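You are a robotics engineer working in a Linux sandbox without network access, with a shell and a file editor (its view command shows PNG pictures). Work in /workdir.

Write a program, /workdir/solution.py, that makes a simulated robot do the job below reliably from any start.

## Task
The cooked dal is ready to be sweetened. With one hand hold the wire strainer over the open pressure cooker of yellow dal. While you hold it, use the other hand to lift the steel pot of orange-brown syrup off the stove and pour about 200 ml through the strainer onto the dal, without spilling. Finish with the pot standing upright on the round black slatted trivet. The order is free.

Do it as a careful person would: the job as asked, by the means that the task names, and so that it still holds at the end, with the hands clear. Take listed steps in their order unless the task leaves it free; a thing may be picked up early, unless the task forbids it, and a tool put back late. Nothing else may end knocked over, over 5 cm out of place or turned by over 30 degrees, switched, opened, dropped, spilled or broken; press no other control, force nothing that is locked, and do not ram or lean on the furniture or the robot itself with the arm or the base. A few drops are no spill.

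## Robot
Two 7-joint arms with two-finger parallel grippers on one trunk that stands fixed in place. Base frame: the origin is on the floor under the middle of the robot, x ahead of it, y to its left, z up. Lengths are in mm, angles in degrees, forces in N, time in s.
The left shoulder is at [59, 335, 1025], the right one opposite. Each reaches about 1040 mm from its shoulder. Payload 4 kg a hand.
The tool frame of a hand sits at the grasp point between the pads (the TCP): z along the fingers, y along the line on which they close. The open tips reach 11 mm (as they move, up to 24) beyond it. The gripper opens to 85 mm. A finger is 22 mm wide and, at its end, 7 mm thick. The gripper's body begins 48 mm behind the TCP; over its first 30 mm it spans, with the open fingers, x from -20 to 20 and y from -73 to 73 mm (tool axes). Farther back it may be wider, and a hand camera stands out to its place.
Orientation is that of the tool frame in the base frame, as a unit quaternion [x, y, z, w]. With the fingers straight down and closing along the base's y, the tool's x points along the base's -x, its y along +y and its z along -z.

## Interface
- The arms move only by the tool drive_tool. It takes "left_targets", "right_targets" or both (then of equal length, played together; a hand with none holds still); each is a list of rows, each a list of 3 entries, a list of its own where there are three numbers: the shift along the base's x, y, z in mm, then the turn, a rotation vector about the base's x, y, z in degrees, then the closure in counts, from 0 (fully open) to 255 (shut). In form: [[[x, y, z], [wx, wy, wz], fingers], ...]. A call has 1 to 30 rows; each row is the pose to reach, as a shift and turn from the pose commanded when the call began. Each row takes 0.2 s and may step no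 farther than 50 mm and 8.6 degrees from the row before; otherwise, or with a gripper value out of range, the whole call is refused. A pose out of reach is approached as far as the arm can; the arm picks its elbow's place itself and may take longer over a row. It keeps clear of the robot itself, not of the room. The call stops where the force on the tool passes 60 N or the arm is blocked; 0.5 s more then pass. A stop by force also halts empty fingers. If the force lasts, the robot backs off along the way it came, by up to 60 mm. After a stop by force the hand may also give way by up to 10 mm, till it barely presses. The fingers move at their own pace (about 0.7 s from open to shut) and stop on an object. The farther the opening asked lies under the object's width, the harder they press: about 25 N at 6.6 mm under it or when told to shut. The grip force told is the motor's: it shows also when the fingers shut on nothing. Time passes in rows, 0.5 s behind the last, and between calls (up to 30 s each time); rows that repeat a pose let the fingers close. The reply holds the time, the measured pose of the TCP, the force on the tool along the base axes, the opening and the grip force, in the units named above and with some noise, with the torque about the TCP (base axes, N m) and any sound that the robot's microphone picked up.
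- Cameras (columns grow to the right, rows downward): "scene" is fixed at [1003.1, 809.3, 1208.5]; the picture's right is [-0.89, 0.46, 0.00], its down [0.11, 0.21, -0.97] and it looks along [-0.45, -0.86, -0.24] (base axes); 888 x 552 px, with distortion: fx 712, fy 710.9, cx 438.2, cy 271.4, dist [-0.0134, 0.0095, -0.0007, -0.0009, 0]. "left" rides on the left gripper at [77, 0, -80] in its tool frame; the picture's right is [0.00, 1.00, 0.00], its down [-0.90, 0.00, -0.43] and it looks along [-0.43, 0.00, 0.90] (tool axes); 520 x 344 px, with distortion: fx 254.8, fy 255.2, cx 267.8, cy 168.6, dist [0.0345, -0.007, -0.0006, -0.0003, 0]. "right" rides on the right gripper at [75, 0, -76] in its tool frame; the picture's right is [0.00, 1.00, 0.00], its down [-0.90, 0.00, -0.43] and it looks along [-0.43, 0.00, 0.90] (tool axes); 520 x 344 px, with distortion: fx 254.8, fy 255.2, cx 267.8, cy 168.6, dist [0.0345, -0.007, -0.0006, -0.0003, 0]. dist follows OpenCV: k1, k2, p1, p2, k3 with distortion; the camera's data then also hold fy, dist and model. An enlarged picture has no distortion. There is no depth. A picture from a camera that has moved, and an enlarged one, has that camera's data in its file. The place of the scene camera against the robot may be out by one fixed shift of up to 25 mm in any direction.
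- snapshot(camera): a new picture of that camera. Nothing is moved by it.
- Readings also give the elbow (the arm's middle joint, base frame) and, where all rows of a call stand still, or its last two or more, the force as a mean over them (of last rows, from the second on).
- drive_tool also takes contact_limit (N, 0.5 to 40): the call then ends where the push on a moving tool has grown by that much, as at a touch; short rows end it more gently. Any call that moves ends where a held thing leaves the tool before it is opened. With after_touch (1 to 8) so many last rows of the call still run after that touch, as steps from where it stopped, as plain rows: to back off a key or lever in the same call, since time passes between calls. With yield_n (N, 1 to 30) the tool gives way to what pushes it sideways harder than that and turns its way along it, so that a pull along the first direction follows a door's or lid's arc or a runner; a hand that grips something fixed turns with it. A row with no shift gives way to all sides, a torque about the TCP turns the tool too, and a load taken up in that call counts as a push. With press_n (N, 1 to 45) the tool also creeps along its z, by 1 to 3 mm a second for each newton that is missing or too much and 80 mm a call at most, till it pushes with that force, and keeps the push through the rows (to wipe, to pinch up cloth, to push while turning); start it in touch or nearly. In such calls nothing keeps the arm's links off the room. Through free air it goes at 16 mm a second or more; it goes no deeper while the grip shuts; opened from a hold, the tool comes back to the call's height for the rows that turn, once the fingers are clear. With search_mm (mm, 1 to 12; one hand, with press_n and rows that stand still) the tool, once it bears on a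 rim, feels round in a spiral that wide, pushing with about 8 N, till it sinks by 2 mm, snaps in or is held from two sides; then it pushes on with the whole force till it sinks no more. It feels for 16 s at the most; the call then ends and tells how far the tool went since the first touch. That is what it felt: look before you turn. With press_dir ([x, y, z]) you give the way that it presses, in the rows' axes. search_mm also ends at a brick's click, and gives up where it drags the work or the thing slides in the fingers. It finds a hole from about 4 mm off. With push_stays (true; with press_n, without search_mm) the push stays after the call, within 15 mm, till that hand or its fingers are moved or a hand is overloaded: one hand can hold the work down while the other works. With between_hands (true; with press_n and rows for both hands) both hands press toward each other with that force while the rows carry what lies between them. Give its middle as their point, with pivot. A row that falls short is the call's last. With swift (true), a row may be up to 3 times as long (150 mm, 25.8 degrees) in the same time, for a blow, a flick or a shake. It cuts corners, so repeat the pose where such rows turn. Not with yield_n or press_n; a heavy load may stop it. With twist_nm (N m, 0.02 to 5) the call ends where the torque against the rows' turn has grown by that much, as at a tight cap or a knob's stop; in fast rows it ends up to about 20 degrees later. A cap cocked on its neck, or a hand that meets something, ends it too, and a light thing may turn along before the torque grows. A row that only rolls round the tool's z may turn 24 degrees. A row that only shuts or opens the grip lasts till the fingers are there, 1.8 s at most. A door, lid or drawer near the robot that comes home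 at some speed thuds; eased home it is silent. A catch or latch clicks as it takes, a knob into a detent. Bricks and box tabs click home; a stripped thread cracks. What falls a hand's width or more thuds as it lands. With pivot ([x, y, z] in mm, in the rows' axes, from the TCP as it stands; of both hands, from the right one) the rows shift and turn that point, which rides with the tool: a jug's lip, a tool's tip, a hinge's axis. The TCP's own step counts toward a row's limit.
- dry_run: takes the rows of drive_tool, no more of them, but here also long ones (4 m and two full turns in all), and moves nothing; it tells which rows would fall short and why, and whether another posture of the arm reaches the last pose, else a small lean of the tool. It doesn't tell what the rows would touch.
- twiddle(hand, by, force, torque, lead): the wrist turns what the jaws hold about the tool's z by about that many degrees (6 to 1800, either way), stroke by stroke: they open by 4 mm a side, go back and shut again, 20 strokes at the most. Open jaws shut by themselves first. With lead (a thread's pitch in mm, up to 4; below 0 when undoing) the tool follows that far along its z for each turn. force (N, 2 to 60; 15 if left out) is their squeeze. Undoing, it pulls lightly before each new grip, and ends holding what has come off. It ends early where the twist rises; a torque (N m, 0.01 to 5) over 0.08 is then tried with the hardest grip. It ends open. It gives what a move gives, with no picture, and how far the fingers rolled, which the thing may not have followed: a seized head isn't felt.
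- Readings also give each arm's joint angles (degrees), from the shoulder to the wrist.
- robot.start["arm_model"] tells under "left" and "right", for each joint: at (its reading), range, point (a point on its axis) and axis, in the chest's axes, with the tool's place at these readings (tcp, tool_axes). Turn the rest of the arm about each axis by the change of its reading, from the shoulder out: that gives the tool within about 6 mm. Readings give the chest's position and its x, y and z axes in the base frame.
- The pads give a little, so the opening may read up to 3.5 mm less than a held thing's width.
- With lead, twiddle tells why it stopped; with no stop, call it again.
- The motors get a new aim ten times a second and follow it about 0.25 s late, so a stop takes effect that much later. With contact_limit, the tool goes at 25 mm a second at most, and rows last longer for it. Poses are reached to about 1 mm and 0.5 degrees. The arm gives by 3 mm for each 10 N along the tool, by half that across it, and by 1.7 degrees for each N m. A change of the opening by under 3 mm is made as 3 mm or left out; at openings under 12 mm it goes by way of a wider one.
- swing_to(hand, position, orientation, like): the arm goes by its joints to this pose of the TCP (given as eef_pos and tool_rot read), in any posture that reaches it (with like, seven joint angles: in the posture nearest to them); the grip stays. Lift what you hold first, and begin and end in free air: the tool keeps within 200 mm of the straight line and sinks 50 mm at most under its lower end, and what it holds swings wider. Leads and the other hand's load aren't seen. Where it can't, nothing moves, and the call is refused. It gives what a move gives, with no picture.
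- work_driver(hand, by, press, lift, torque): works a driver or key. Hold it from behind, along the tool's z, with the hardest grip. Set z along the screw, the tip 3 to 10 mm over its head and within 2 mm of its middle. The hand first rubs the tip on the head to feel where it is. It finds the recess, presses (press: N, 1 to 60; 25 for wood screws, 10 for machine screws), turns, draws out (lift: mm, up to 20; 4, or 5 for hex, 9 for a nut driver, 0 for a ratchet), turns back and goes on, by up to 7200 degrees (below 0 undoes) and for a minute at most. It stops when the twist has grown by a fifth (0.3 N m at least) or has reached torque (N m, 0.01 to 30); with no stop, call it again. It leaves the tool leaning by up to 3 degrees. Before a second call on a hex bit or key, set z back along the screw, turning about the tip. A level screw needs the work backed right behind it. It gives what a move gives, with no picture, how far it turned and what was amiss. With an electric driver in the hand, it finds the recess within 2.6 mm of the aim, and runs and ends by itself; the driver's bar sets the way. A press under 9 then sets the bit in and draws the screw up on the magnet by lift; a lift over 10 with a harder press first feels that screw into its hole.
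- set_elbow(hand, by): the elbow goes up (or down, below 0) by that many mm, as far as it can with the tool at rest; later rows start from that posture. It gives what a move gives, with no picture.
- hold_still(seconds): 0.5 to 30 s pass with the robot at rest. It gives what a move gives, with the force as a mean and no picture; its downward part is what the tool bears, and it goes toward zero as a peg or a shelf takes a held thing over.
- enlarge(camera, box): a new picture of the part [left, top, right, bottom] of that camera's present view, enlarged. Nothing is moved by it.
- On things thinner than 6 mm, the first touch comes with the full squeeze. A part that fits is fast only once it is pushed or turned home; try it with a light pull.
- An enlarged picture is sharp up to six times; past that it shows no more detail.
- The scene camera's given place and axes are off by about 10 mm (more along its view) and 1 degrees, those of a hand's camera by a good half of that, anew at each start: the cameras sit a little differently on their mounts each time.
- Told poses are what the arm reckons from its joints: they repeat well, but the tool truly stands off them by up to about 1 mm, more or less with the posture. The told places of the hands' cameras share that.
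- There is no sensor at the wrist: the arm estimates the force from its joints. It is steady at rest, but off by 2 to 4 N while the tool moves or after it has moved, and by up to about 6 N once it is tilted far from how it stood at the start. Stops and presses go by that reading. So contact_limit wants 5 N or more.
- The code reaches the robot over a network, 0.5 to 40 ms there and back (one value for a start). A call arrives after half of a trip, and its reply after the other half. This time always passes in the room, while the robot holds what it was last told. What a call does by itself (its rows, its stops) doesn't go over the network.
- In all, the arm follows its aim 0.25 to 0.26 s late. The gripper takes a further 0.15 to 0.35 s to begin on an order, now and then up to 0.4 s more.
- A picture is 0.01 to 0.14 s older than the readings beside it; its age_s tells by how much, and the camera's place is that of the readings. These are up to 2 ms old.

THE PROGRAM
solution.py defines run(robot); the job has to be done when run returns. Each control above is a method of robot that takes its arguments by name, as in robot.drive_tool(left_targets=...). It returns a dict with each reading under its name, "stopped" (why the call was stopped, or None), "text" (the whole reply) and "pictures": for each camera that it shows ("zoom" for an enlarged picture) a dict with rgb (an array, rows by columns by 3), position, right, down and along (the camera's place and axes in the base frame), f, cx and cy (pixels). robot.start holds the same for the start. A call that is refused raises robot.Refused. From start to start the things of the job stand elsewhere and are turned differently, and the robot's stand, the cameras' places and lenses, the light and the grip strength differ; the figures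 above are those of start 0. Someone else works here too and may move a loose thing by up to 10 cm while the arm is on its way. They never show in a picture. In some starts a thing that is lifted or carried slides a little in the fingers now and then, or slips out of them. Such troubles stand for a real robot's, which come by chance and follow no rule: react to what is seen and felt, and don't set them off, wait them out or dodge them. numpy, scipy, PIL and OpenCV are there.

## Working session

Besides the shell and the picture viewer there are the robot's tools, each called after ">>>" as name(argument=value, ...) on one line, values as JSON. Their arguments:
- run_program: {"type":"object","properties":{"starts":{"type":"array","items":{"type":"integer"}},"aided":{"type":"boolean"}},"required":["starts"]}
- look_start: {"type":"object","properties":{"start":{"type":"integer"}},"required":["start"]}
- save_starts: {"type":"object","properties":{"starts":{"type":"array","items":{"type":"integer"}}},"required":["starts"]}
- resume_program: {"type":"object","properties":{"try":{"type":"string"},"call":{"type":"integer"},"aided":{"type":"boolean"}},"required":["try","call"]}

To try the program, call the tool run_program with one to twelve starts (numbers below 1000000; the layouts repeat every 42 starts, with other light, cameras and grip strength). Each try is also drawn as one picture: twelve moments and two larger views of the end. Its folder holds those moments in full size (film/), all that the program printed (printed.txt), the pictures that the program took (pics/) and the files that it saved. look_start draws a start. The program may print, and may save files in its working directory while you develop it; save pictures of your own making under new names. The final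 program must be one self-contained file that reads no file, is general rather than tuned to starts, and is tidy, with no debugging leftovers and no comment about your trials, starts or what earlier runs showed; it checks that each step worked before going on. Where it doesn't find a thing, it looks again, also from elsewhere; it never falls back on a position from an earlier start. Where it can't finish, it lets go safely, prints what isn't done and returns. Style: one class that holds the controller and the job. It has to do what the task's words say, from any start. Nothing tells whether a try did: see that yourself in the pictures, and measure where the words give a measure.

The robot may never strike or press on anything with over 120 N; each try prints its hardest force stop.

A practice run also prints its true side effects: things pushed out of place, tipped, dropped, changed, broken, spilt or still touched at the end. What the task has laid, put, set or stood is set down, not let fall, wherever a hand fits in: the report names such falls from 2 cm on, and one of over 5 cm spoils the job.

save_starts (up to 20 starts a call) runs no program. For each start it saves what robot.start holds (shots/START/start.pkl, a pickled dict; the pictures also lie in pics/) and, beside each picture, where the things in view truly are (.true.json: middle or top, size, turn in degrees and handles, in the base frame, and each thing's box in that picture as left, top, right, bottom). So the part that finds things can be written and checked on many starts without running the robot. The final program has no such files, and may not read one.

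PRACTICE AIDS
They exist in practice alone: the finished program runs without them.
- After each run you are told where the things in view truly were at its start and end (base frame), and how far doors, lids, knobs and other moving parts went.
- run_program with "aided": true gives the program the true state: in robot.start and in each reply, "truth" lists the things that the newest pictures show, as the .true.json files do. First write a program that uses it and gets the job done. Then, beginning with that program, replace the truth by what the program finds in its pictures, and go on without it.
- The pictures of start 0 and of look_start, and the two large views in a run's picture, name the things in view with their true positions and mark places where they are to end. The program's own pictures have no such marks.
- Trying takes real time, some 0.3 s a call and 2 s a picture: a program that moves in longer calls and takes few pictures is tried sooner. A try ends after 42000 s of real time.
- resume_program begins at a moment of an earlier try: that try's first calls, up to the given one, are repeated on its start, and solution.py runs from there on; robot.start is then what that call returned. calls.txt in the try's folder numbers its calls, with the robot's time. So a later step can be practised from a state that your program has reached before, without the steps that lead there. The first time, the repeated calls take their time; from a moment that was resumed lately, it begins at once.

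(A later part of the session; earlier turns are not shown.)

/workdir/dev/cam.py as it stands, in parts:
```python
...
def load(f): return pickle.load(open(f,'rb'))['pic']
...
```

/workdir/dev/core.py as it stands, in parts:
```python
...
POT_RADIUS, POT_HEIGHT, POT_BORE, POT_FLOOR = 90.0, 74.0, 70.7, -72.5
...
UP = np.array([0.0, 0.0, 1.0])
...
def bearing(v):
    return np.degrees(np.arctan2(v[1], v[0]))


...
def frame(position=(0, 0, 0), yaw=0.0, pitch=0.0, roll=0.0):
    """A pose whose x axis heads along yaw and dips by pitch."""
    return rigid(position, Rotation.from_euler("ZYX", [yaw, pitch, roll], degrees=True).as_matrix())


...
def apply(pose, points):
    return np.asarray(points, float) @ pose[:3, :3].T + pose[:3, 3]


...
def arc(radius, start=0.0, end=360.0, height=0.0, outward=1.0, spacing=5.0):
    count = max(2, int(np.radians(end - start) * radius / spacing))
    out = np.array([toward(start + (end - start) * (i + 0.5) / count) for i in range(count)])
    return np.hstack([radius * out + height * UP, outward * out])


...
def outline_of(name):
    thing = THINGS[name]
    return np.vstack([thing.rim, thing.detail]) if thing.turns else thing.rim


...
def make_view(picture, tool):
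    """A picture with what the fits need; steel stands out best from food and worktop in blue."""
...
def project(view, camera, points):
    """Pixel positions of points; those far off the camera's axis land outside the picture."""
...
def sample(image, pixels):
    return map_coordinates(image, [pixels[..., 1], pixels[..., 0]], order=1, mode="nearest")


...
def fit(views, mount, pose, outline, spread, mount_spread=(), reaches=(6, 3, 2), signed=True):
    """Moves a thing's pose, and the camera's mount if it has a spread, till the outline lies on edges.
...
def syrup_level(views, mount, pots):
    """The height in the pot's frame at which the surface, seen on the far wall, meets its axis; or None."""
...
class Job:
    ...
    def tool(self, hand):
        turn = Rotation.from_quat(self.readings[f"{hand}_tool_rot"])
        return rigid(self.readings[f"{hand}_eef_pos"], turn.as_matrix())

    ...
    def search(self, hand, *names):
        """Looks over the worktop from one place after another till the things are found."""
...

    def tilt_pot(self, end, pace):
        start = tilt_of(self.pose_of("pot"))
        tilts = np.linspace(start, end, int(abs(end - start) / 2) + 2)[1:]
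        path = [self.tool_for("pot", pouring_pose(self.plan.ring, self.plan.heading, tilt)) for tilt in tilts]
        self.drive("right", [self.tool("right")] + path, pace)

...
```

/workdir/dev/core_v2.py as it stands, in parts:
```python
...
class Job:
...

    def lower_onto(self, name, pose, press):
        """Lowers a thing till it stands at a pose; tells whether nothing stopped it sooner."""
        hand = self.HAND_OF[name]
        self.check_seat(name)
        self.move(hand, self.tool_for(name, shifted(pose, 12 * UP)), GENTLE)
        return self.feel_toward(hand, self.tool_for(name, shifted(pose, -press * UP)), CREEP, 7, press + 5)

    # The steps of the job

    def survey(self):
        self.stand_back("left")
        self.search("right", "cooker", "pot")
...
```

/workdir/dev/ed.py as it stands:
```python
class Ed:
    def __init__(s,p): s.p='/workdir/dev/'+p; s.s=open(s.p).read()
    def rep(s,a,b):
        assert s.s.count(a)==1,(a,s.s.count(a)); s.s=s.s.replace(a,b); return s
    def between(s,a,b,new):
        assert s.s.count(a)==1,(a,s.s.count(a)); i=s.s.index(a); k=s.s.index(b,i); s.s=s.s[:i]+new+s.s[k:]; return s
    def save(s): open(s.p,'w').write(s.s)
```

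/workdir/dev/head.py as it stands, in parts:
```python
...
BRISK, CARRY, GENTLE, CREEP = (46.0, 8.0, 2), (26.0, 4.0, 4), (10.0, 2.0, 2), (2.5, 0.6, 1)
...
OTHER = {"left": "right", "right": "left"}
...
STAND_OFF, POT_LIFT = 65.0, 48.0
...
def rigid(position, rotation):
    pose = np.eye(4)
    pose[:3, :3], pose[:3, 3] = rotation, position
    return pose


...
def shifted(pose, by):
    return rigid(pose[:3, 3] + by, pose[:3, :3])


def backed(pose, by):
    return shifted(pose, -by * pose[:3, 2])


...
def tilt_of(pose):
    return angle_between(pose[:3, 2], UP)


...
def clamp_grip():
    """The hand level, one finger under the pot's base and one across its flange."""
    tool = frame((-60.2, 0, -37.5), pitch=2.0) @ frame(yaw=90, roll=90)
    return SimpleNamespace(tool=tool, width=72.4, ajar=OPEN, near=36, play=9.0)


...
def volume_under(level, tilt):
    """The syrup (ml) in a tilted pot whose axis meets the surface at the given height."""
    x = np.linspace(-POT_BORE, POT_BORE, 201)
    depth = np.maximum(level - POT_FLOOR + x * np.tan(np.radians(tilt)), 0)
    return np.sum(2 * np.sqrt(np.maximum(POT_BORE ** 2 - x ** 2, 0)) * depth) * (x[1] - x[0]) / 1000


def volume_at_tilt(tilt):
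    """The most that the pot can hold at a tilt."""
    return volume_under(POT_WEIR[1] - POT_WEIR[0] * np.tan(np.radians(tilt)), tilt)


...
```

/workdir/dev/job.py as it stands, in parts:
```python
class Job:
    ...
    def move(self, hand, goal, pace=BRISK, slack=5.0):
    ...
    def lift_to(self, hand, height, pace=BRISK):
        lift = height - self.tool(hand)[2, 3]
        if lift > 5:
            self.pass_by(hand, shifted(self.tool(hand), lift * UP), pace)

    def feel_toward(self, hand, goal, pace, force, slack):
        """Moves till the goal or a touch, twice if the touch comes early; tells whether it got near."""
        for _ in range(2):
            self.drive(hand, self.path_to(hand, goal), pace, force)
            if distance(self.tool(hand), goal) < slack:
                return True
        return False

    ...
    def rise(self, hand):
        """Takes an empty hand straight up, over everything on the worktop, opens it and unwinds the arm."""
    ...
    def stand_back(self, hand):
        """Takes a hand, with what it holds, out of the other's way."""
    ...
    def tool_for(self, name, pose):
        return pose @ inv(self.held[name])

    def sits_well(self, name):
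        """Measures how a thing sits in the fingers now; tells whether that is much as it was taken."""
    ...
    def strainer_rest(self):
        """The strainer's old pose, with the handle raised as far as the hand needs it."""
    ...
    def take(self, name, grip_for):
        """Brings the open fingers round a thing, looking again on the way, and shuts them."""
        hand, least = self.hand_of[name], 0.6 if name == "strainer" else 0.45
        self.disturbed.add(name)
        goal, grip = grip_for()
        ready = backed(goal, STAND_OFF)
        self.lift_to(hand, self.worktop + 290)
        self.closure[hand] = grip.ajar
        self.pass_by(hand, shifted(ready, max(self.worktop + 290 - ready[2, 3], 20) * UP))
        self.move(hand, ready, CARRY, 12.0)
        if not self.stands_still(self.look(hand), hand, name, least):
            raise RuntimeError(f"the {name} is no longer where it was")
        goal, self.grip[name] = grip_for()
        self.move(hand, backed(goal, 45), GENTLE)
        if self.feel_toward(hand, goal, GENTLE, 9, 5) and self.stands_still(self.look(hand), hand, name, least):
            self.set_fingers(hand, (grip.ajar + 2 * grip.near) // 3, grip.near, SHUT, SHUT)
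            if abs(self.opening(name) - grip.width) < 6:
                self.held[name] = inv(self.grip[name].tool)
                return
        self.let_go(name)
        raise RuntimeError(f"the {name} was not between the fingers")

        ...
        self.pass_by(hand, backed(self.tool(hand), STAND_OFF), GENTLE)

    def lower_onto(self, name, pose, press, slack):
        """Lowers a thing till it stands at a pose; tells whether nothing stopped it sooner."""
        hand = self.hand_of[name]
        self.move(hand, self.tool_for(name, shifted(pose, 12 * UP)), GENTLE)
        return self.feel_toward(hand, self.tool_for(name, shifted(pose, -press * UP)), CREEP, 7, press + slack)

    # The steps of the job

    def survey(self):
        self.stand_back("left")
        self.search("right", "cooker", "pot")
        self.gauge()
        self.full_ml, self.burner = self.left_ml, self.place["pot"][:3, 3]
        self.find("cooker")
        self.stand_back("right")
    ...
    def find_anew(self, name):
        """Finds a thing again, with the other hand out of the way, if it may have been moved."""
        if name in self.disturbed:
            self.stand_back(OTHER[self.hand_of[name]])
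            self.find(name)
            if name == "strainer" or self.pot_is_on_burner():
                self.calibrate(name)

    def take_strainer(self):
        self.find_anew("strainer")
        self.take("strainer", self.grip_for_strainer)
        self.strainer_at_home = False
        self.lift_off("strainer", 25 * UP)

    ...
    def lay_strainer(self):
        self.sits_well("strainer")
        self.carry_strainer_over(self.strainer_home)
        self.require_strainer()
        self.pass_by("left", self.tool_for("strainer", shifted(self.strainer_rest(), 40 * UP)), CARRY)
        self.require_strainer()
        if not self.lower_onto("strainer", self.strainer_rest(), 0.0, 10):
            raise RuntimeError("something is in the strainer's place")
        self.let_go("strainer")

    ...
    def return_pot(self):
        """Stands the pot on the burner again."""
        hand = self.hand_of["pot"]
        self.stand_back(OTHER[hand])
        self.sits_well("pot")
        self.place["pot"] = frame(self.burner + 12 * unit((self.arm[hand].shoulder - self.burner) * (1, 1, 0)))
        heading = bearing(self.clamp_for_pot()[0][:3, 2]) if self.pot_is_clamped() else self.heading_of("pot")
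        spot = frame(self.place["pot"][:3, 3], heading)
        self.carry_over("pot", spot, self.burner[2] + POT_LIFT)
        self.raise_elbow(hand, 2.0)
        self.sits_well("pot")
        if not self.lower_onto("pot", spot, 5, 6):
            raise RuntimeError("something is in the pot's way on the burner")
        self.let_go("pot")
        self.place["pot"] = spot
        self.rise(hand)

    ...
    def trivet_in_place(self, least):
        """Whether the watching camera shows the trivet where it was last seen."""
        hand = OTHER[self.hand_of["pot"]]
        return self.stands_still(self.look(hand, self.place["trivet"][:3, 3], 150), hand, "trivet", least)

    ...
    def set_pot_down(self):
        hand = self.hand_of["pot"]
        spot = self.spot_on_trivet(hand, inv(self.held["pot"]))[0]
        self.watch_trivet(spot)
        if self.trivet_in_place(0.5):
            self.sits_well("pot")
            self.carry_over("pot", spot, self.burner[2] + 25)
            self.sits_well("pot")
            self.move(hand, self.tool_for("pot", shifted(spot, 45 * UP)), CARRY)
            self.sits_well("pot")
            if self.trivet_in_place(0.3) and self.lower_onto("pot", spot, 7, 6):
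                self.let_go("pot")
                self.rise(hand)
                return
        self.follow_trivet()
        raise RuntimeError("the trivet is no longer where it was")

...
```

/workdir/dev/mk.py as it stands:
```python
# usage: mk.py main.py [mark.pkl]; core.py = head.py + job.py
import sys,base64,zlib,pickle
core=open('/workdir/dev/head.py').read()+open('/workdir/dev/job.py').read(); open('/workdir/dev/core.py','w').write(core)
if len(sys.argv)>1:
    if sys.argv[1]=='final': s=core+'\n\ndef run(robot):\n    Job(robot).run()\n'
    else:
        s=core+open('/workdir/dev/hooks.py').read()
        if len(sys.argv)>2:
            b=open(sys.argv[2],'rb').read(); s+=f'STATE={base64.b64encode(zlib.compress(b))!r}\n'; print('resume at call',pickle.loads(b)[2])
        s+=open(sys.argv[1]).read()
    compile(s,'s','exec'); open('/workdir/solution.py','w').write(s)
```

```bash
cd /workdir; python3 - <<'E'
import glob,re
for run in sorted(glob.glob('runs/02[123]_start*')):
    o=''; g=0
    for l in open(run+'/log.txt'):
        m=re.search(r'\[(\d+) t(\d+).*seat \w+ q([-0-9.]+) tip([0-9.]+) off([0-9.]+) .* w([0-9.]+) g(\d+) \| pot err \[([^]]*)\].*tilt ([0-9.]+)/(\d+)',l)
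        if m and float(m.group(6))<30:
            g=m.group(7); o+=f" | t{m.group(2)} q{float(m.group(3)):.1f} {m.group(4)}d {m.group(5)}mm w{m.group(6)} T{m.group(10)}"
    if o: print(run[5:].replace('_start','/'),'g'+g,o[:150])
E
```

```text
021/25 g36  | t220 q0.9 1.3d 2.4mm w15.6 T2 | t222 q0.9 1.7d 2.6mm w15.6 T2 | t228 q1.0 1.5d 2.3mm w15.6 T2 | t230 q0.9 1.5d 2.2mm w15.6 T1
021/3 g39  | t212 q0.9 0.6d 1.4mm w15.2 T0 | t215 q0.9 0.6d 1.5mm w15.2 T1 | t219 q0.9 0.6d 1.5mm w15.2 T0 | t222 q1.0 0.6d 1.6mm w15.2 T0
021/31 g37  | t231 q0.6 6.0d 1.5mm w15.2 T0 | t234 q0.5 3.4d 0.3mm w15.2 T0 | t240 q1.0 0.4d 1.6mm w15.2 T3 | t243 q1.0 0.4d 1.6mm w15.2 T0
021/81 g45  | t244 q0.2 0.2d 1.4mm w15.2 T2 | t247 q0.4 0.2d 1.4mm w15.2 T2 | t251 q0.4 0.1d 1.5mm w15.5 T1 | t256 q0.4 0.1d 1.6mm w15.5 T2 | t263 q0.4 0.1d 1.7m
022/0 g25  | t306 q0.3 4.3d 1.7mm w15.1 T1 | t309 q0.4 4.3d 2.7mm w15.1 T1 | t313 q0.5 6.6d 7.1mm w15.6 T3 | t315 q1.0 4.0d 4.4mm w15.6 T3
022/11 g27  | t219 q0.9 0.5d 1.2mm w15.7 T0 | t225 q0.9 0.5d 1.2mm w15.7 T0 | t229 q1.0 0.6d 1.2mm w15.7 T0 | t232 q1.0 0.6d 1.2mm w15.7 T0
022/13 g20  | t237 q0.3 3.5d 3.9mm w16.3 T4 | t241 q0.3 3.4d 3.9mm w16.3 T4 | t246 q0.9 3.4d 4.1mm w16.3 T0 | t248 q0.9 3.4d 4.1mm w16.3 T0
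022/28 g36  | t234 q0.3 0.8d 1.3mm w16.0 T0 | t237 q0.4 0.7d 1.4mm w16.0 T0 | t242 q0.2 3.8d 3.2mm w16.0 T2 | t244 q1.0 6.0d 4.9mm w16.0 T3
022/3 g39  | t343 q0.9 0.6d 1.5mm w15.6 T0 | t347 q0.9 0.6d 1.8mm w15.6 T0 | t350 q0.9 0.6d 1.8mm w15.6 T0 | t352 q1.0 0.6d 1.8mm w15.6 T0
022/50 g27  | t222 q0.9 0.7d 1.7mm w15.6 T1 | t225 q0.9 0.6d 2.0mm w15.6 T1 | t229 q0.9 0.5d 2.1mm w15.6 T0 | t232 q1.0 0.5d 2.2mm w15.6 T0
022/60 g42  | t324 q0.9 0.3d 1.2mm w15.6 T1 | t328 q0.9 0.3d 1.3mm w15.6 T1 | t332 q1.0 0.3d 1.4mm w15.6 T0 | t334 q1.0 0.3d 1.4mm w15.6 T0
022/81 g45  | t361 q0.3 3.5d 1.4mm w15.5 T1 | t364 q0.5 3.4d 2.9mm w15.5 T0 | t370 q0.9 2.7d 2.3mm w15.2 T1 | t372 q0.9 2.7d 2.0mm w15.2 T0
022/9 g37  | t238 q0.9 0.6d 0.6mm w15.2 T0 | t242 q0.9 0.6d 0.5mm w15.6 T1 | t247 q0.9 0.1d 2.7mm w15.6 T0 | t250 q0.9 0.4d 1.4mm w15.6 T1
023/0 g24  | t287 q0.3 0.7d 3.0mm w15.6 T1 | t289 q0.4 0.9d 3.2mm w15.6 T1 | t293 q0.9 0.9d 4.0mm w15.1 T0 | t295 q1.0 0.8d 4.0mm w15.1 T0
023/13 g20  | t306 q0.4 3.6d 4.2mm w16.3 T3 | t310 q0.2 3.5d 4.3mm w16.3 T3 | t314 q0.9 3.5d 4.4mm w16.3 T0 | t316 q0.9 3.5d 4.4mm w16.3 T0
023/24 g20  | t309 q0.4 1.7d 1.2mm w15.5 T0 | t312 q0.5 2.1d 1.0mm w15.5 T0 | t315 q0.8 1.6d 2.0mm w15.5 T2 | t318 q1.0 1.5d 2.3mm w15.5 T0
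023/27 g36  | t241 q0.3 1.0d 0.9mm w15.2 T1 | t244 q0.2 3.4d 1.5mm w15.2 T1 | t247 q1.0 0.5d 1.2mm w15.2 T4 | t249 q1.0 0.6d 1.0mm w15.2 T1
023/34 g20  | t567 q1.0 0.3d 1.6mm w15.2 T1 | t570 q0.2 0.2d 1.6mm w15.2 T1 | t575 q1.0 0.4d 1.5mm w15.2 T1 | t578 q1.0 0.4d 1.4mm w15.2 T0
023/39 g24  | t344 q0.2 2.5d 2.7mm w15.7 T2 | t350 q0.5 2.6d 2.8mm w15.7 T2 | t354 q0.9 2.5d 3.0mm w15.7 T0 | t356 q0.9 2.5d 2.9mm w15.7 T0
023/5 g22  | t432 q0.5 1.6d 1.9mm w15.5 T0 | t436 q0.5 1.9d 2.5mm w15.5 T0 | t440 q0.3 2.7d 3.0mm w15.8 T1 | t443 q0.9 2.5d 3.3mm w15.8 T1
023/60 g42  | t246 q0.9 0.5d 1.2mm w16.0 T1 | t249 q0.9 0.6d 1.2mm w16.0 T1 | t254 q0.9 4.3d 5.0mm w15.2 T3 | t256 q1.0 4.1d 5.7mm w15.2 T0 | t278 q1.0 7.5d 8.3m
023/81 g44  | t297 q0.3 3.7d 1.1mm w15.5 T1 | t300 q0.5 3.7d 1.8mm w15.5 T1 | t305 q0.9 0.5d 1.7mm w15.5 T3 | t308 q0.9 0.6d 1.8mm w15.5 T0 | t332 q0.4 6.5d 0.9m
```

```bash
cd /workdir; cat dev/vp2.py; ls runs/023_start14/*.pkl | xargs -n1 basename | tr '\n' ' '
```

```text
import sys,glob,pickle,re
exec(open('/workdir/dev/head.py').read())
import collections
R=collections.defaultdict(list); G=clamp_grip().tool
for f in sorted(glob.glob('runs/02[012]_start*/v*_r_sits_well.pkl')+glob.glob('runs/020_start*/v*_r_check_seat.pkl')):
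    d=pickle.load(open(f,'rb'))
    if not 60<d['width']<80: continue
    t=[x for x in d['truth'] if x['name']=='steel pot'][0]; v=make_view(d['pic'],d['tool']); guess=dipped(d['tool']@inv(G),G[:3,3],1.85*(d['width']-72.4)); o=''; bad=0
    for sp in (0.2,2,3,6):
        p,g=refit(v,d['mount'],'pot',guess,None,(6,6,2,1,sp,0),(7,3,2),G[:3,3]); e=tilt_of(p)-t['tilt']; R[sp,t['tilt']>10].append(e); o+=f' {e:.1f} q{g:.2f}'; bad|=abs(e)>1.3
    loc=apply(G@inv(d['tool']),t['centre'])+(0,0,37)
    if bad or (norm(loc[:2])>5 and 'line_up' in d['where']): print(f[5:-16],d['width'],t['tilt'],o,np.round(loc))
for k,v in sorted(R.items()): print(k,len(v),np.mean(v).round(2),np.std(v).round(2),np.abs(v).max().round(1))
mark_060_pour.pkl mark_071_return_pot.pkl mark_calib.pkl p034_l_tilt26.pkl p035_r_tilt26.pkl p036_s_tilt26.pkl p039_l_tilt38.pkl p040_r_tilt38.pkl p041_s_tilt38.pkl p044_l_tilt41.pkl p045_r_tilt41.pkl p046_s_tilt41.pkl p048_l_wait.pkl p049_r_wait.pkl p050_s_wait.pkl p052_l_tilt0.pkl p053_r_tilt0.pkl p054_s_tilt0.pkl p056_l_wait.pkl p057_r_wait.pkl p058_s_wait.pkl v003_r_search.pkl v005_r_search.pkl v008_r_calibrate.pkl v011_r_calibrate.pkl v013_r_calibrate.pkl v015_r_calibrate.pkl v017_r_find.pkl v022_r_take.pkl v025_r_take.pkl v028_r_sits_well.pkl v031_r_sits_well.pkl v037_r_sits_well.pkl v042_r_sits_well.pkl v061_r_sits_well.pkl v064_r_sits_well.pkl v073_r_calibrate.pkl v076_r_calibrate.pkl v078_r_calibrate.pkl v080_r_calibrate.pkl 
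```

```bash
cd /workdir; cat > dev/gg.py <<'E'
import sys,glob,pickle,re
exec(open('/workdir/dev/head.py').read())
def gviews(run):
    fs=sorted(glob.glob(f'runs/{run}/v*_r_calibrate.pkl')); return [pickle.load(open(f,'rb')) for f in fs[:4]],[pickle.load(open(f,'rb')) for f in fs[-4:]]
if __name__=='__main__':
    rows=[]
    for k,run in enumerate(sys.argv[1:]):
        a,b=gviews(run)
        for ds in ([a,b] if k==0 else [b]): rows.append(np.hstack([cv2.resize(np.asarray(d['pic']['rgb']),(440,291),interpolation=cv2.INTER_AREA)[20:270,50:390] for d in ds]))
    cv2.imwrite('dev/o.png',np.vstack(rows)[...,::-1]); print(a[0]['pic']['rgb'].shape)
E
python3 dev/gg.py 023_start14 023_start12 023_start25
```

```text
(347, 520, 3)
```

View /workdir/dev/o.png

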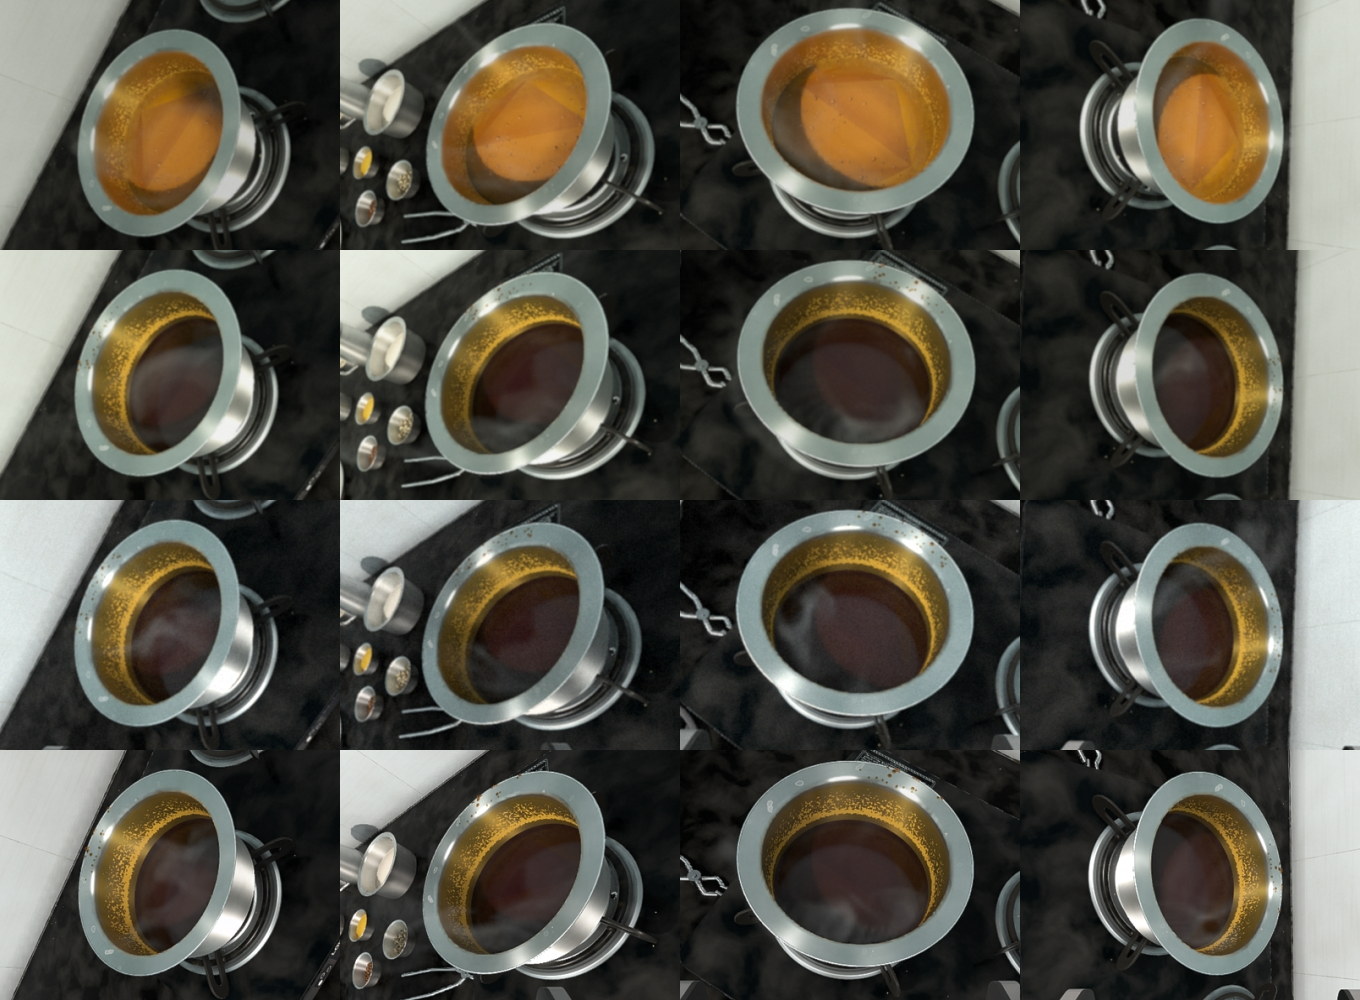

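```bash
cd /workdir; cat > dev/gp.py <<'E'
import sys; sys.argv=sys.argv[:1]
exec(open('/workdir/dev/gg.py').read().split("if __name__")[0])
levels=np.arange(-12.,-80.,-0.2); P={}
for run in sorted(glob.glob('runs/02[23]_start*')):
    run=run[5:]
    if run.endswith('t34'): continue
    for k,ds in enumerate(gviews(run)):
        last=int(re.search(r'v(\d+)',sorted(glob.glob(f'runs/{run}/v*_r_calibrate.pkl'))[3 if k==0 else -1]).group(1))
        views=[make_view(d['pic'],d['tool']) for d in ds]; t=[x for x in ds[-1]['truth'] if x['name']=='steel pot'][0]
        pose,mount,share=fit(views,ds[-1]['mount'],frame((*t['centre'][:2],1019)),outline_of('pot'),(20,20,20,.3,.3,0),mount_spread=(4,4,10,.6,.6,.6),reaches=(22,12,6,3,2,2))
        pots=[fit([v],mount,pose,outline_of('pot'),(3,3,3,0,0,0))[0] for v in views]; C=[]
        for v,pot in zip(views,pots):
            cam=v.tool@mount; away=bearing(-apply(inv(pot),cam[:3,3])); wall=arc(POT_BORE,away-85,away+85,spacing=0.7)[:299,:3]
            px=project(v,cam,apply(pot,wall+levels[:,None,None]*UP)); C.append(np.stack([sample(v.rgb[...,c].astype(np.float32),px) for c in range(3)],-1))
        P[run,k]=dict(C=np.array(C).astype(np.float16),level=syrup_level(views,mount,pots),share=share)
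pickle.dump(P,open('/tmp/prof.pkl','wb'))
runs=sorted({r for r,k in P}); im=np.vstack([np.hstack([np.repeat(P[r,k]['C'].astype(float).mean(axis=(0,2))[:,None],60,1) for r in runs]) for k in (0,1)])
im=np.clip(im*1.5,0,255).astype(np.uint8)[...,::-1].copy()
for i,r in enumerate(runs):
    cv2.putText(im,r[2]+'/'+r[9:],(i*60+3,12),0,0.4,(255,255,255))
    for k in (0,1):
        y=int(k*len(levels)+(-12-P[r,k]['level'])/0.2); cv2.line(im,(i*60,y),(i*60+8,y),(255,255,255))
cv2.imwrite('dev/o.png',im)
E
python3 dev/gp.py
```

```text
(no output)
```

View /workdir/dev/o.png

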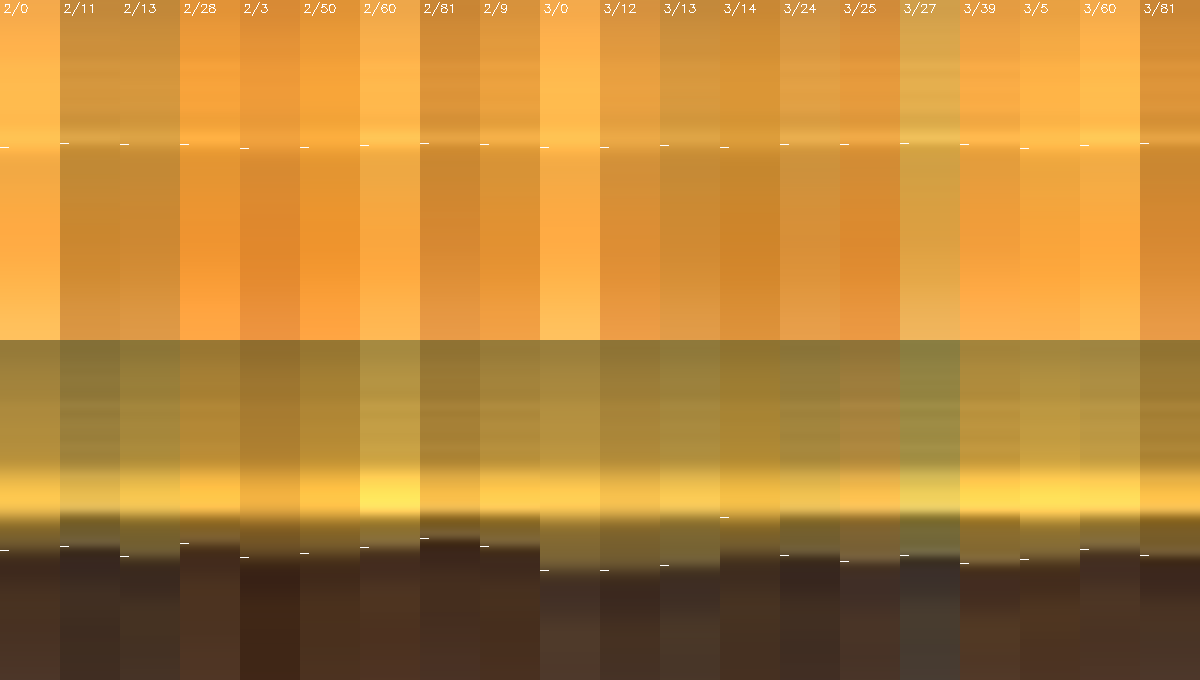

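```bash
cd /workdir; cat > dev/gq.py <<'E'
import sys,glob,pickle,re
exec(open('/workdir/dev/head.py').read())
P=pickle.load(open('/tmp/prof.pkl','rb')); levels=np.arange(-12.,-80.,-0.2)
for run in sorted({r for r,k in P}):
    o=run.replace('_start','/').ljust(7)
    for k in (0,1):
        C=P[run,k]['C'].astype(float); sh=np.log(C[...,1]+10)-(np.log(C[...,2]+10) if k else 0)
        st=-gaussian_filter1d(sh.mean(axis=(0,2)),3,order=1,mode='nearest')/0.2; o+=f' L{levels[st.argmax()]:.1f}({st.max():.2f})'
    L=levels[st.argmax()]
    d=pickle.load(open(sorted(glob.glob(f'runs/{run}/p*_r_wait.pkl'))[0],'rb')); t=[x for x in d['truth'] if x['name']=='steel pot'][0]; nom=d['tool']@inv(clamp_grip().tool)
    T=[(float(re.search(r't(\d+)',l).group(1)),l) for l in open(f'runs/{run}/log.txt') if 'peek' in l]
    F=[float(re.search(r'F\[([^]]*)\]',l).group(1).split()[2]) for _,l in T]
    tr=[l.split() for l in open(f'runs/{run}/trace.txt') if 'tilt_pot' in l and ' drive ' in l or ' hold_ ' in l]; tt=np.diff([float(w[5][1:]) for w in tr]).round(1)
    o+=f" left{volume_under(L,0):.0f} nom{tilt_of(nom):.1f} est{tilt_of(d['pot']):.1f} T{t['tilt']} h{np.diff(t['foot_top_z'])[0]:.0f} weir{volume_at_tilt(t['tilt']):.0f} dt{tt} F{F}"
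    print(o)
E
python3 dev/gq.py
```

```text
022/0   L-41.8(0.04) L-50.8(0.08) left341 nom38.8 est40.5 T40 h185 weir276 dt[3.7 1.5 3.2 3.7 2.6] F[-7.1, -4.9, -3.6, -3.3, -1.6, -1.7]
022/11  L-40.8(0.07) L-49.0(0.11) left369 nom39.1 est39.9 T40 h189 weir276 dt[3.9 1.4 3.1 3.6 2.5] F[-9.5, -6.7, -6.6, -6.2, -5.9, -6.1]
022/13  L-41.2(0.05) L-49.8(0.07) left356 nom40.8 est40.0 T41 h188 weir263 dt[3.2 1.3 3.1 3.5 2.6] F[-7.3, -5.7, -5.0, -4.6, -1.6, -1.6]
022/28  L-41.2(0.06) L-50.0(0.13) left353 nom41.0 est40.0 T39 h186 weir289 dt[3.4 1.5 3.2 3.6 2.7] F[-8.0, -7.5, -5.4, -4.9, -5.0, -4.9]
022/3   L-41.8(0.04) L-51.4(0.07) left331 nom41.7 est40.8 T41 h186 weir263 dt[3.6 1.5 3.1 3.6 2.6] F[-7.8, -6.8, -5.5, -6.2, -6.1, -6.1]
022/50  L-41.6(0.04) L-51.2(0.07) left334 nom40.6 est40.7 T40 h183 weir276 dt[3.4 1.4 3.  3.6 2.6] F[-7.7, -7.3, -6.7, -6.1, -5.2, -5.0]
022/60  L-41.2(0.05) L-50.4(0.10) left347 nom45.3 est40.5 T40 h185 weir276 dt[4.5 1.4 3.1 3.6 2.6] F[-10.1, -6.7, -7.2, -6.4, -7.5, -7.7]
022/81  L-40.8(0.07) L-49.2(0.18) left366 nom42.9 est39.8 T39 h184 weir289 dt[3.2 1.4 3.1 3.6 2.5] F[-9.8, -9.9, -8.3, -7.5, -4.9, -4.8]
022/9   L-41.0(0.06) L-49.6(0.12) left359 nom40.6 est39.7 T40 h183 weir276 dt[3.4 1.5 3.2 3.6 2.7] F[-4.7, -3.9, -4.0, -3.6, 1.0, 0.8]
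023/0   L-41.6(0.04) L-59.6(0.06) left202 nom41.6 est40.6 T41 h190 weir263 dt[3.5 2.1 3.2 3.7 2.7] F[-6.0, -5.4, -5.9, -5.4, -3.0, -3.3]
023/12  L-41.6(0.04) L-59.8(0.05) left199 nom41.3 est40.7 T41 h187 weir263 dt[3.9 1.6 3.1 3.5 2.6] F[-6.6, -6.7, -6.1, -5.7, -0.8, -0.8]
023/13  L-41.2(0.05) L-59.0(0.06) left212 nom40.1 est40.3 T41 h187 weir263 dt[3.9 1.4 3.  3.6 2.5] F[-7.8, -5.9, -5.4, -4.8, -2.2, -2.0]
023/14  L-41.8(0.04) L-51.2(0.08) left334 nom41.4 est40.7 T41 h185 weir263 dt[3.6 1.3 3.1 3.5 2.6] F[-9.1, -8.4, -7.1, -6.7, -7.0, -7.3]
023/24  L-41.0(0.06) L-49.4(0.09) left363 nom38.5 est39.8 T40 h189 weir276 dt[3.3 1.4 3.1 3.5 2.6] F[-8.1, -8.5, -6.6, -6.0, -5.5, -5.4]
023/25  L-41.0(0.07) L-49.2(0.09) left366 nom41.6 est40.2 T40 h185 weir276 dt[3.2 1.7 3.1 3.6 2.6] F[-8.0, -7.9, -6.0, -5.0, -3.7, -4.0]
023/27  L-40.8(0.07) L-48.8(0.11) left372 nom41.1 est39.7 T40 h184 weir276 dt[3.5 1.8 3.1 3.7 2.7] F[-7.3, -7.5, -7.2, -6.8, -6.7, -6.4]
023/39  L-41.0(0.06) L-49.2(0.10) left366 nom39.4 est40.0 T41 h189 weir263 dt[3.8 1.7 3.2 3.7 2.6] F[-10.4, -9.7, -8.9, -7.9, -6.2, -6.2]
023/5   L-41.8(0.04) L-50.6(0.06) left344 nom39.9 est40.7 T41 h191 weir263 dt[5.5 1.3 3.1 3.6 2.6] F[-6.9, -3.0, -4.4, -3.9, -3.0, -3.1]
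023/60  L-41.2(0.05) L-50.2(0.09) left350 nom46.6 est40.0 T40 h184 weir276 dt[3.5 1.4 3.1 3.6 2.6] F[-8.6, -8.4, -8.4, -7.8, -6.2, -6.7]
023/81  L-40.8(0.07) L-49.2(0.11) left366 nom42.5 est39.4 T39 h185 weir289 dt[3.2 1.4 3.1 3.6 2.5] F[-10.6, -7.5, -8.0, -7.3, -5.0, -4.9]
```

```bash
cd /workdir; python3 - <<'E'
import sys,glob,pickle,re
exec(open('/workdir/dev/head.py').read())
T=[]
for run in sorted(glob.glob('runs/02[23]_start*')):
    fs=sorted(glob.glob(run+'/p*_l_tilt2*.pkl'))
    if not fs or run[-7:] in('start12','start14','start25'): continue
    d=pickle.load(open(fs[0],'rb')); v=make_view(d['pic'],d['tool']); cam=v.tool@d['mount']; t=[x for x in d['truth'] if x['name']=='steel pot'][0]
    im=cv2.resize(v.rgb,None,fx=2,fy=2,interpolation=cv2.INTER_CUBIC); c=(2*project(v,cam,apply(d['pot'],[[30,0,-10]]))[0]).astype(int)
    im=cv2.copyMakeBorder(im,300,300,300,300,0)[c[1]+170:c[1]+430,c[0]+180:c[0]+420].copy()
    L=syrup_level([v],d['mount'],[d['pot']]); tl=tilt_of(d['pot'])
    cv2.putText(im,f"{run[7]}/{run[14:]} {tl:.1f} T{t['tilt']} {volume_under(L,tl) if L else 0:.0f}",(3,14),0,0.5,(255,0,255),2); T.append(im)
T+=[T[0]*0]*(18-len(T)); cv2.imwrite('dev/o.png',np.vstack([np.hstack(T[i:i+6]) for i in (0,6,12)])[...,::-1])
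E
```

```text
Traceback (most recent call last):
  File "<stdin>", line 11, in <module>
cv2.error: OpenCV(4.12.0) :-1: error: (-5:Bad argument) in function 'putText'
> Overload resolution failed:
>  - Layout of the output array img is incompatible with cv::Mat
>  - Expected Ptr<cv::UMat> for argument 'img'
```

View /workdir/dev/o.png

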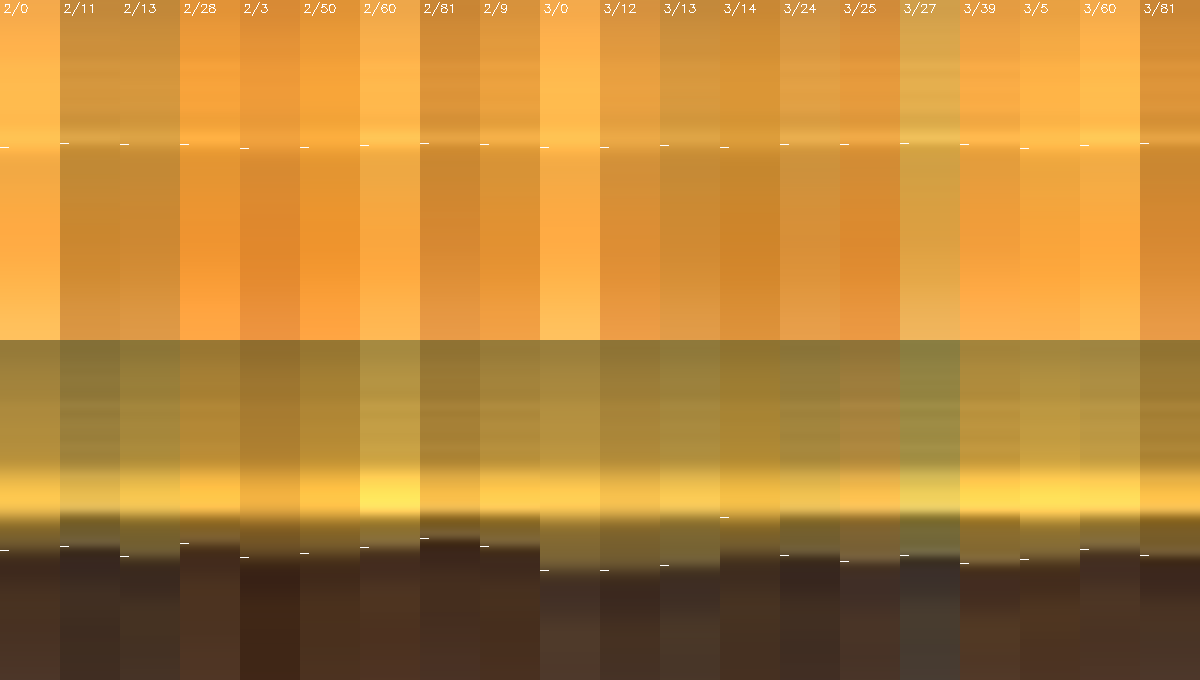

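```bash
cd /workdir; cat > dev/lv.py <<'E'
import sys,glob,pickle,re
exec(open('/workdir/dev/head.py').read())
T=[]
for run in sys.argv[1:]:
  for tag in ('l_tilt2','l_tilt3','s_tilt2','s_tilt3'):
    d=pickle.load(open(sorted(glob.glob(f'runs/{run}/p*_{tag}*.pkl'))[0],'rb')); p=d['pic']; im=np.asarray(p['rgb'])
    if tag[0]=='s':
        v=make_view(p,None); c=project(v,rigid(p['position'],np.column_stack([p['right'],p['down'],p['along']])),apply(d['pot'],[[60,0,-20]]))[0].astype(int)
        im=cv2.copyMakeBorder(im,200,200,200,200,0)[c[1]+110:c[1]+290,c[0]+65:c[0]+335]
    T.append(cv2.resize(im,(340,225),interpolation=cv2.INTER_AREA))
cv2.imwrite('dev/o.png',np.vstack([np.hstack(T[i:i+4]) for i in range(0,len(T),4)])[...,::-1])
E
python3 dev/lv.py 023_start0 023_start13 023_start60 023_start24
```

```text
(no output)
```

View /workdir/dev/o.png

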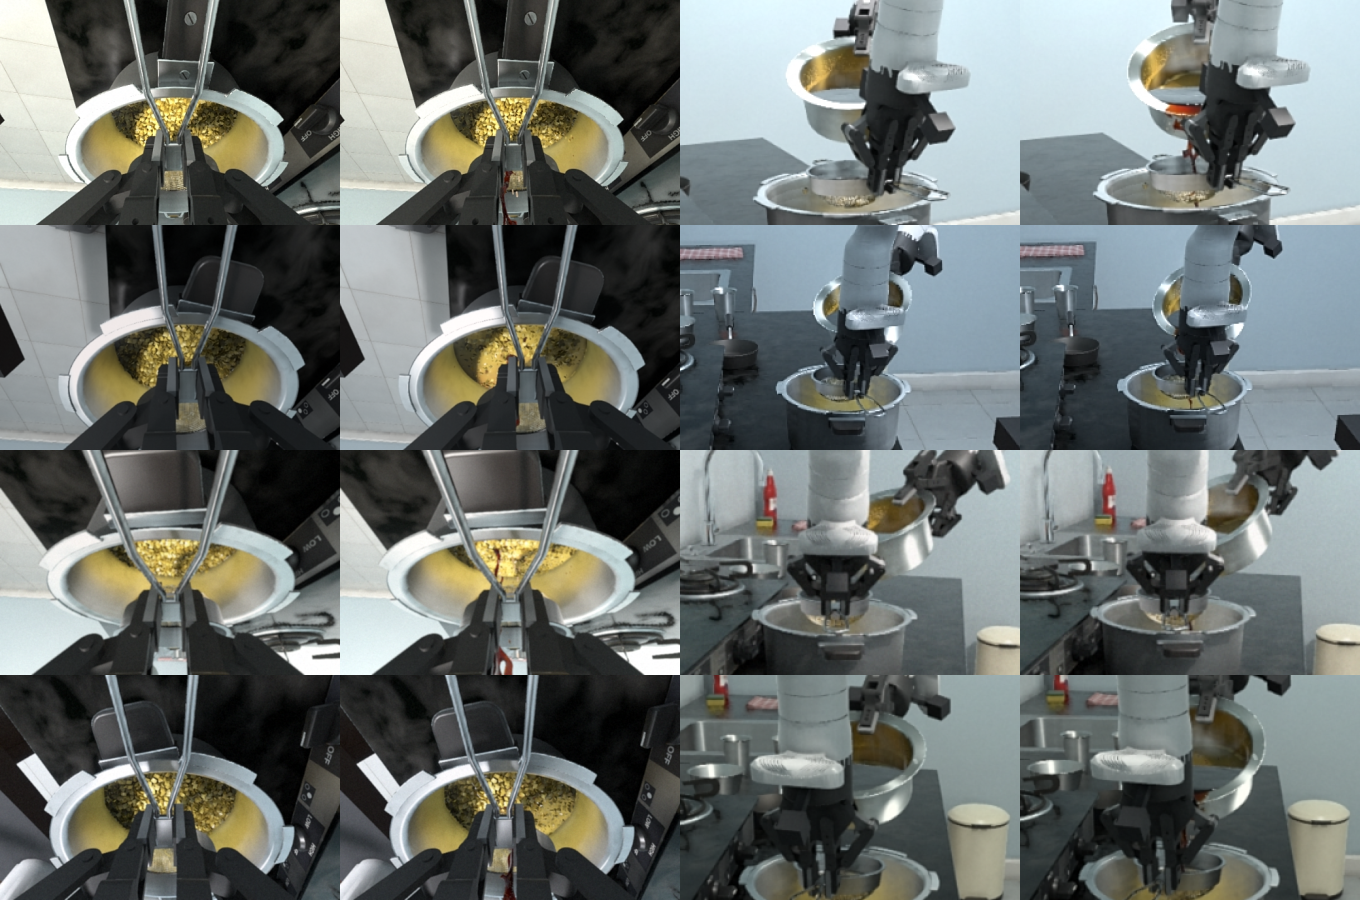

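```bash
cd /workdir; grep -H "gauge" runs/02[01]_start*/log.txt | sed 's/runs.//; s/.log.txt:/ /' | awk '{a[$1]=a[$1]" "$NF} END{for(k in a) print k,a[k]}' | sort | tr '\n' ';'; python3 - <<'E'
import sys
exec(open('/workdir/dev/gg.py').read().split("if __name")[0])
T=[]
for run in sorted(glob.glob('runs/02[01]_start*')):
    fs=sorted(glob.glob(run+'/v*_r_calibrate.pkl'))
    if len(fs)<8: continue
    d=pickle.load(open(fs[-2],'rb')); im=cv2.resize(np.asarray(d['pic']['rgb']),(390,258),interpolation=cv2.INTER_AREA)[20:240,70:320].copy(); cv2.putText(im,run[5:],(3,14),0,0.5,(255,0,255),1); T.append(im)
T=T[:15]; T+=[T[0]*0]*(15-len(T)); cv2.imwrite('dev/o.png',np.vstack([np.hstack(T[i:i+5]) for i in (0,5,10)])[...,::-1])
E
```

```text
020_start0  485;020_start12  482 485;020_start20  491 491;020_start25  494 485;020_start3  482 479;020_start33  498 501;020_start34  494 491;020_start39  494;020_start77  494 494;020_start8  494 504;021_start0  485;021_start11  498 498;021_start13  494 501;021_start25  494 504;021_start3  482 491;021_start31  485 494;021_start34  494 494;021_start50  485 494;021_start60  491;021_start81  498 479;
```

View /workdir/dev/o.png

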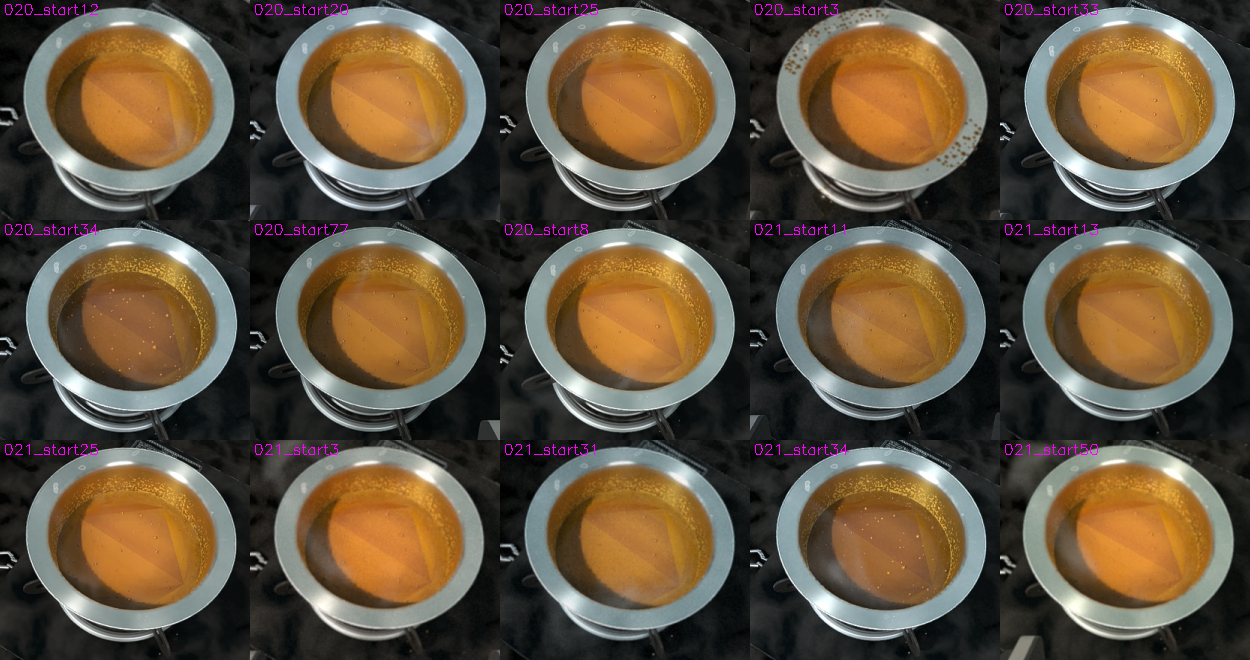

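```bash
cd /workdir; cat > /tmp/e.py <<'E'
import sys; sys.path.insert(0,'/workdir/dev')
from ed import Ed
j=Ed('job.py')
j.rep('''        ready = backed(goal, STAND_OFF)
        self.lift_to(hand, self.worktop + 290)
''','''        ready = backed(goal, STAND_OFF)
''')
j.rep('''        self.find_anew("strainer")
''','''        self.find_anew("strainer")
        self.rise("left")
''')
j.rep('''        self.stand_back(OTHER[hand])
        self.take("pot", lambda''','''        self.stand_back(OTHER[hand])
        self.rise(hand)
        self.take("pot", lambda''')
j.between('    def lower_onto(self','    # The steps of the job','''    def lower_onto(self, name, pose, press):
        """Lowers a thing till it stands at a pose. One that touches too soon may have slid, and is measured again."""
        hand = self.hand_of[name]
        self.move(hand, self.tool_for(name, shifted(pose, 12 * UP)), GENTLE)
        for slack in (8, 14):
            if self.feel_toward(hand, self.tool_for(name, shifted(pose, -press * UP)), CREEP, 7, press + slack):
                return
            self.sits_well(name)
        raise RuntimeError(f"something is in the way of the {name}")

''')
j.rep('''        if not self.lower_onto("strainer", self.strainer_rest(), 0.0, 10):
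            raise RuntimeError("something is in the strainer's place")
''','''        self.lower_onto("strainer", self.strainer_rest(), 0)
''')
j.rep('''        if not self.lower_onto("pot", spot, 5, 6):
            raise RuntimeError("something is in the pot's way on the burner")
''','''        self.lower_onto("pot", spot, 5)
''')
j.rep('''            if self.trivet_in_place(0.3) and self.lower_onto("pot", spot, 7, 6):
''','''            if self.trivet_in_place(0.3):
                self.lower_onto("pot", spot, 7)
''')
j.save()
E
python3 /tmp/e.py; python3 dev/mk.py
python3 - <<'E'
import pickle
exec(open('/workdir/dev/head.py').read())
from scipy.signal import find_peaks
P=pickle.load(open('/tmp/prof.pkl','rb')); levels=np.arange(-12.,-80.,-0.2)
for run in sorted({r for r,k in P}):
    o=run.replace('_start','/').ljust(7)
    for k in (0,1):
        C=P[run,k]['C'].astype(float); st=-gaussian_filter1d(np.log(C[...,:2].sum(-1)+10).mean(axis=(0,2)),3,order=1,mode='nearest')/0.2*(levels>-70.5)
        o+=' |'+''.join(f' {levels[i]:.0f}:{st[i]*1000:.0f}' for i in find_peaks(st,0.15*st.max())[0])
    print(o)
E
```

```text
022/0   | -34:7 -42:35 | -48:160 -54:165
022/11  | -34:14 -41:66 | -47:247 -54:288
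022/13  | -34:10 -41:48 | -47:194 -56:203
022/28  | -34:11 -41:49 | -47:206 -53:213
022/3   | -34:6 -42:36 | -48:149 -56:157
022/50  | -34:6 -42:33 | -48:151 -55:152
022/60  | -34:10 -41:48 | -47:209 -54:231
022/81  | -34:17 -41:65 | -47:260 -52:296
022/9   | -35:13 -41:55 | -47:234 -53:267
023/0   | -34:7 -42:34 | -48:148 -58:151
023/12  | -34:8 -42:40 | -48:154 -58:157
023/13  | -34:9 -41:47 | -47:186 -57:199
023/14  | -34:7 -42:36 | -48:154 -55:152
023/24  | -34:16 -41:60 | -47:224 -55:260
023/25  | -34:12 -41:59 | -47:223 -57:230
023/27  | -34:18 -41:69 | -47:262 -55:311
023/39  | -34:15 -41:55 | -47:226 -57:259
023/5   | -34:6 -42:35 | -48:165 -56:177
023/60  | -34:10 -41:49 | -47:204 -54:223
023/81  | -34:19 -41:63 | -47:251 -55:285
```

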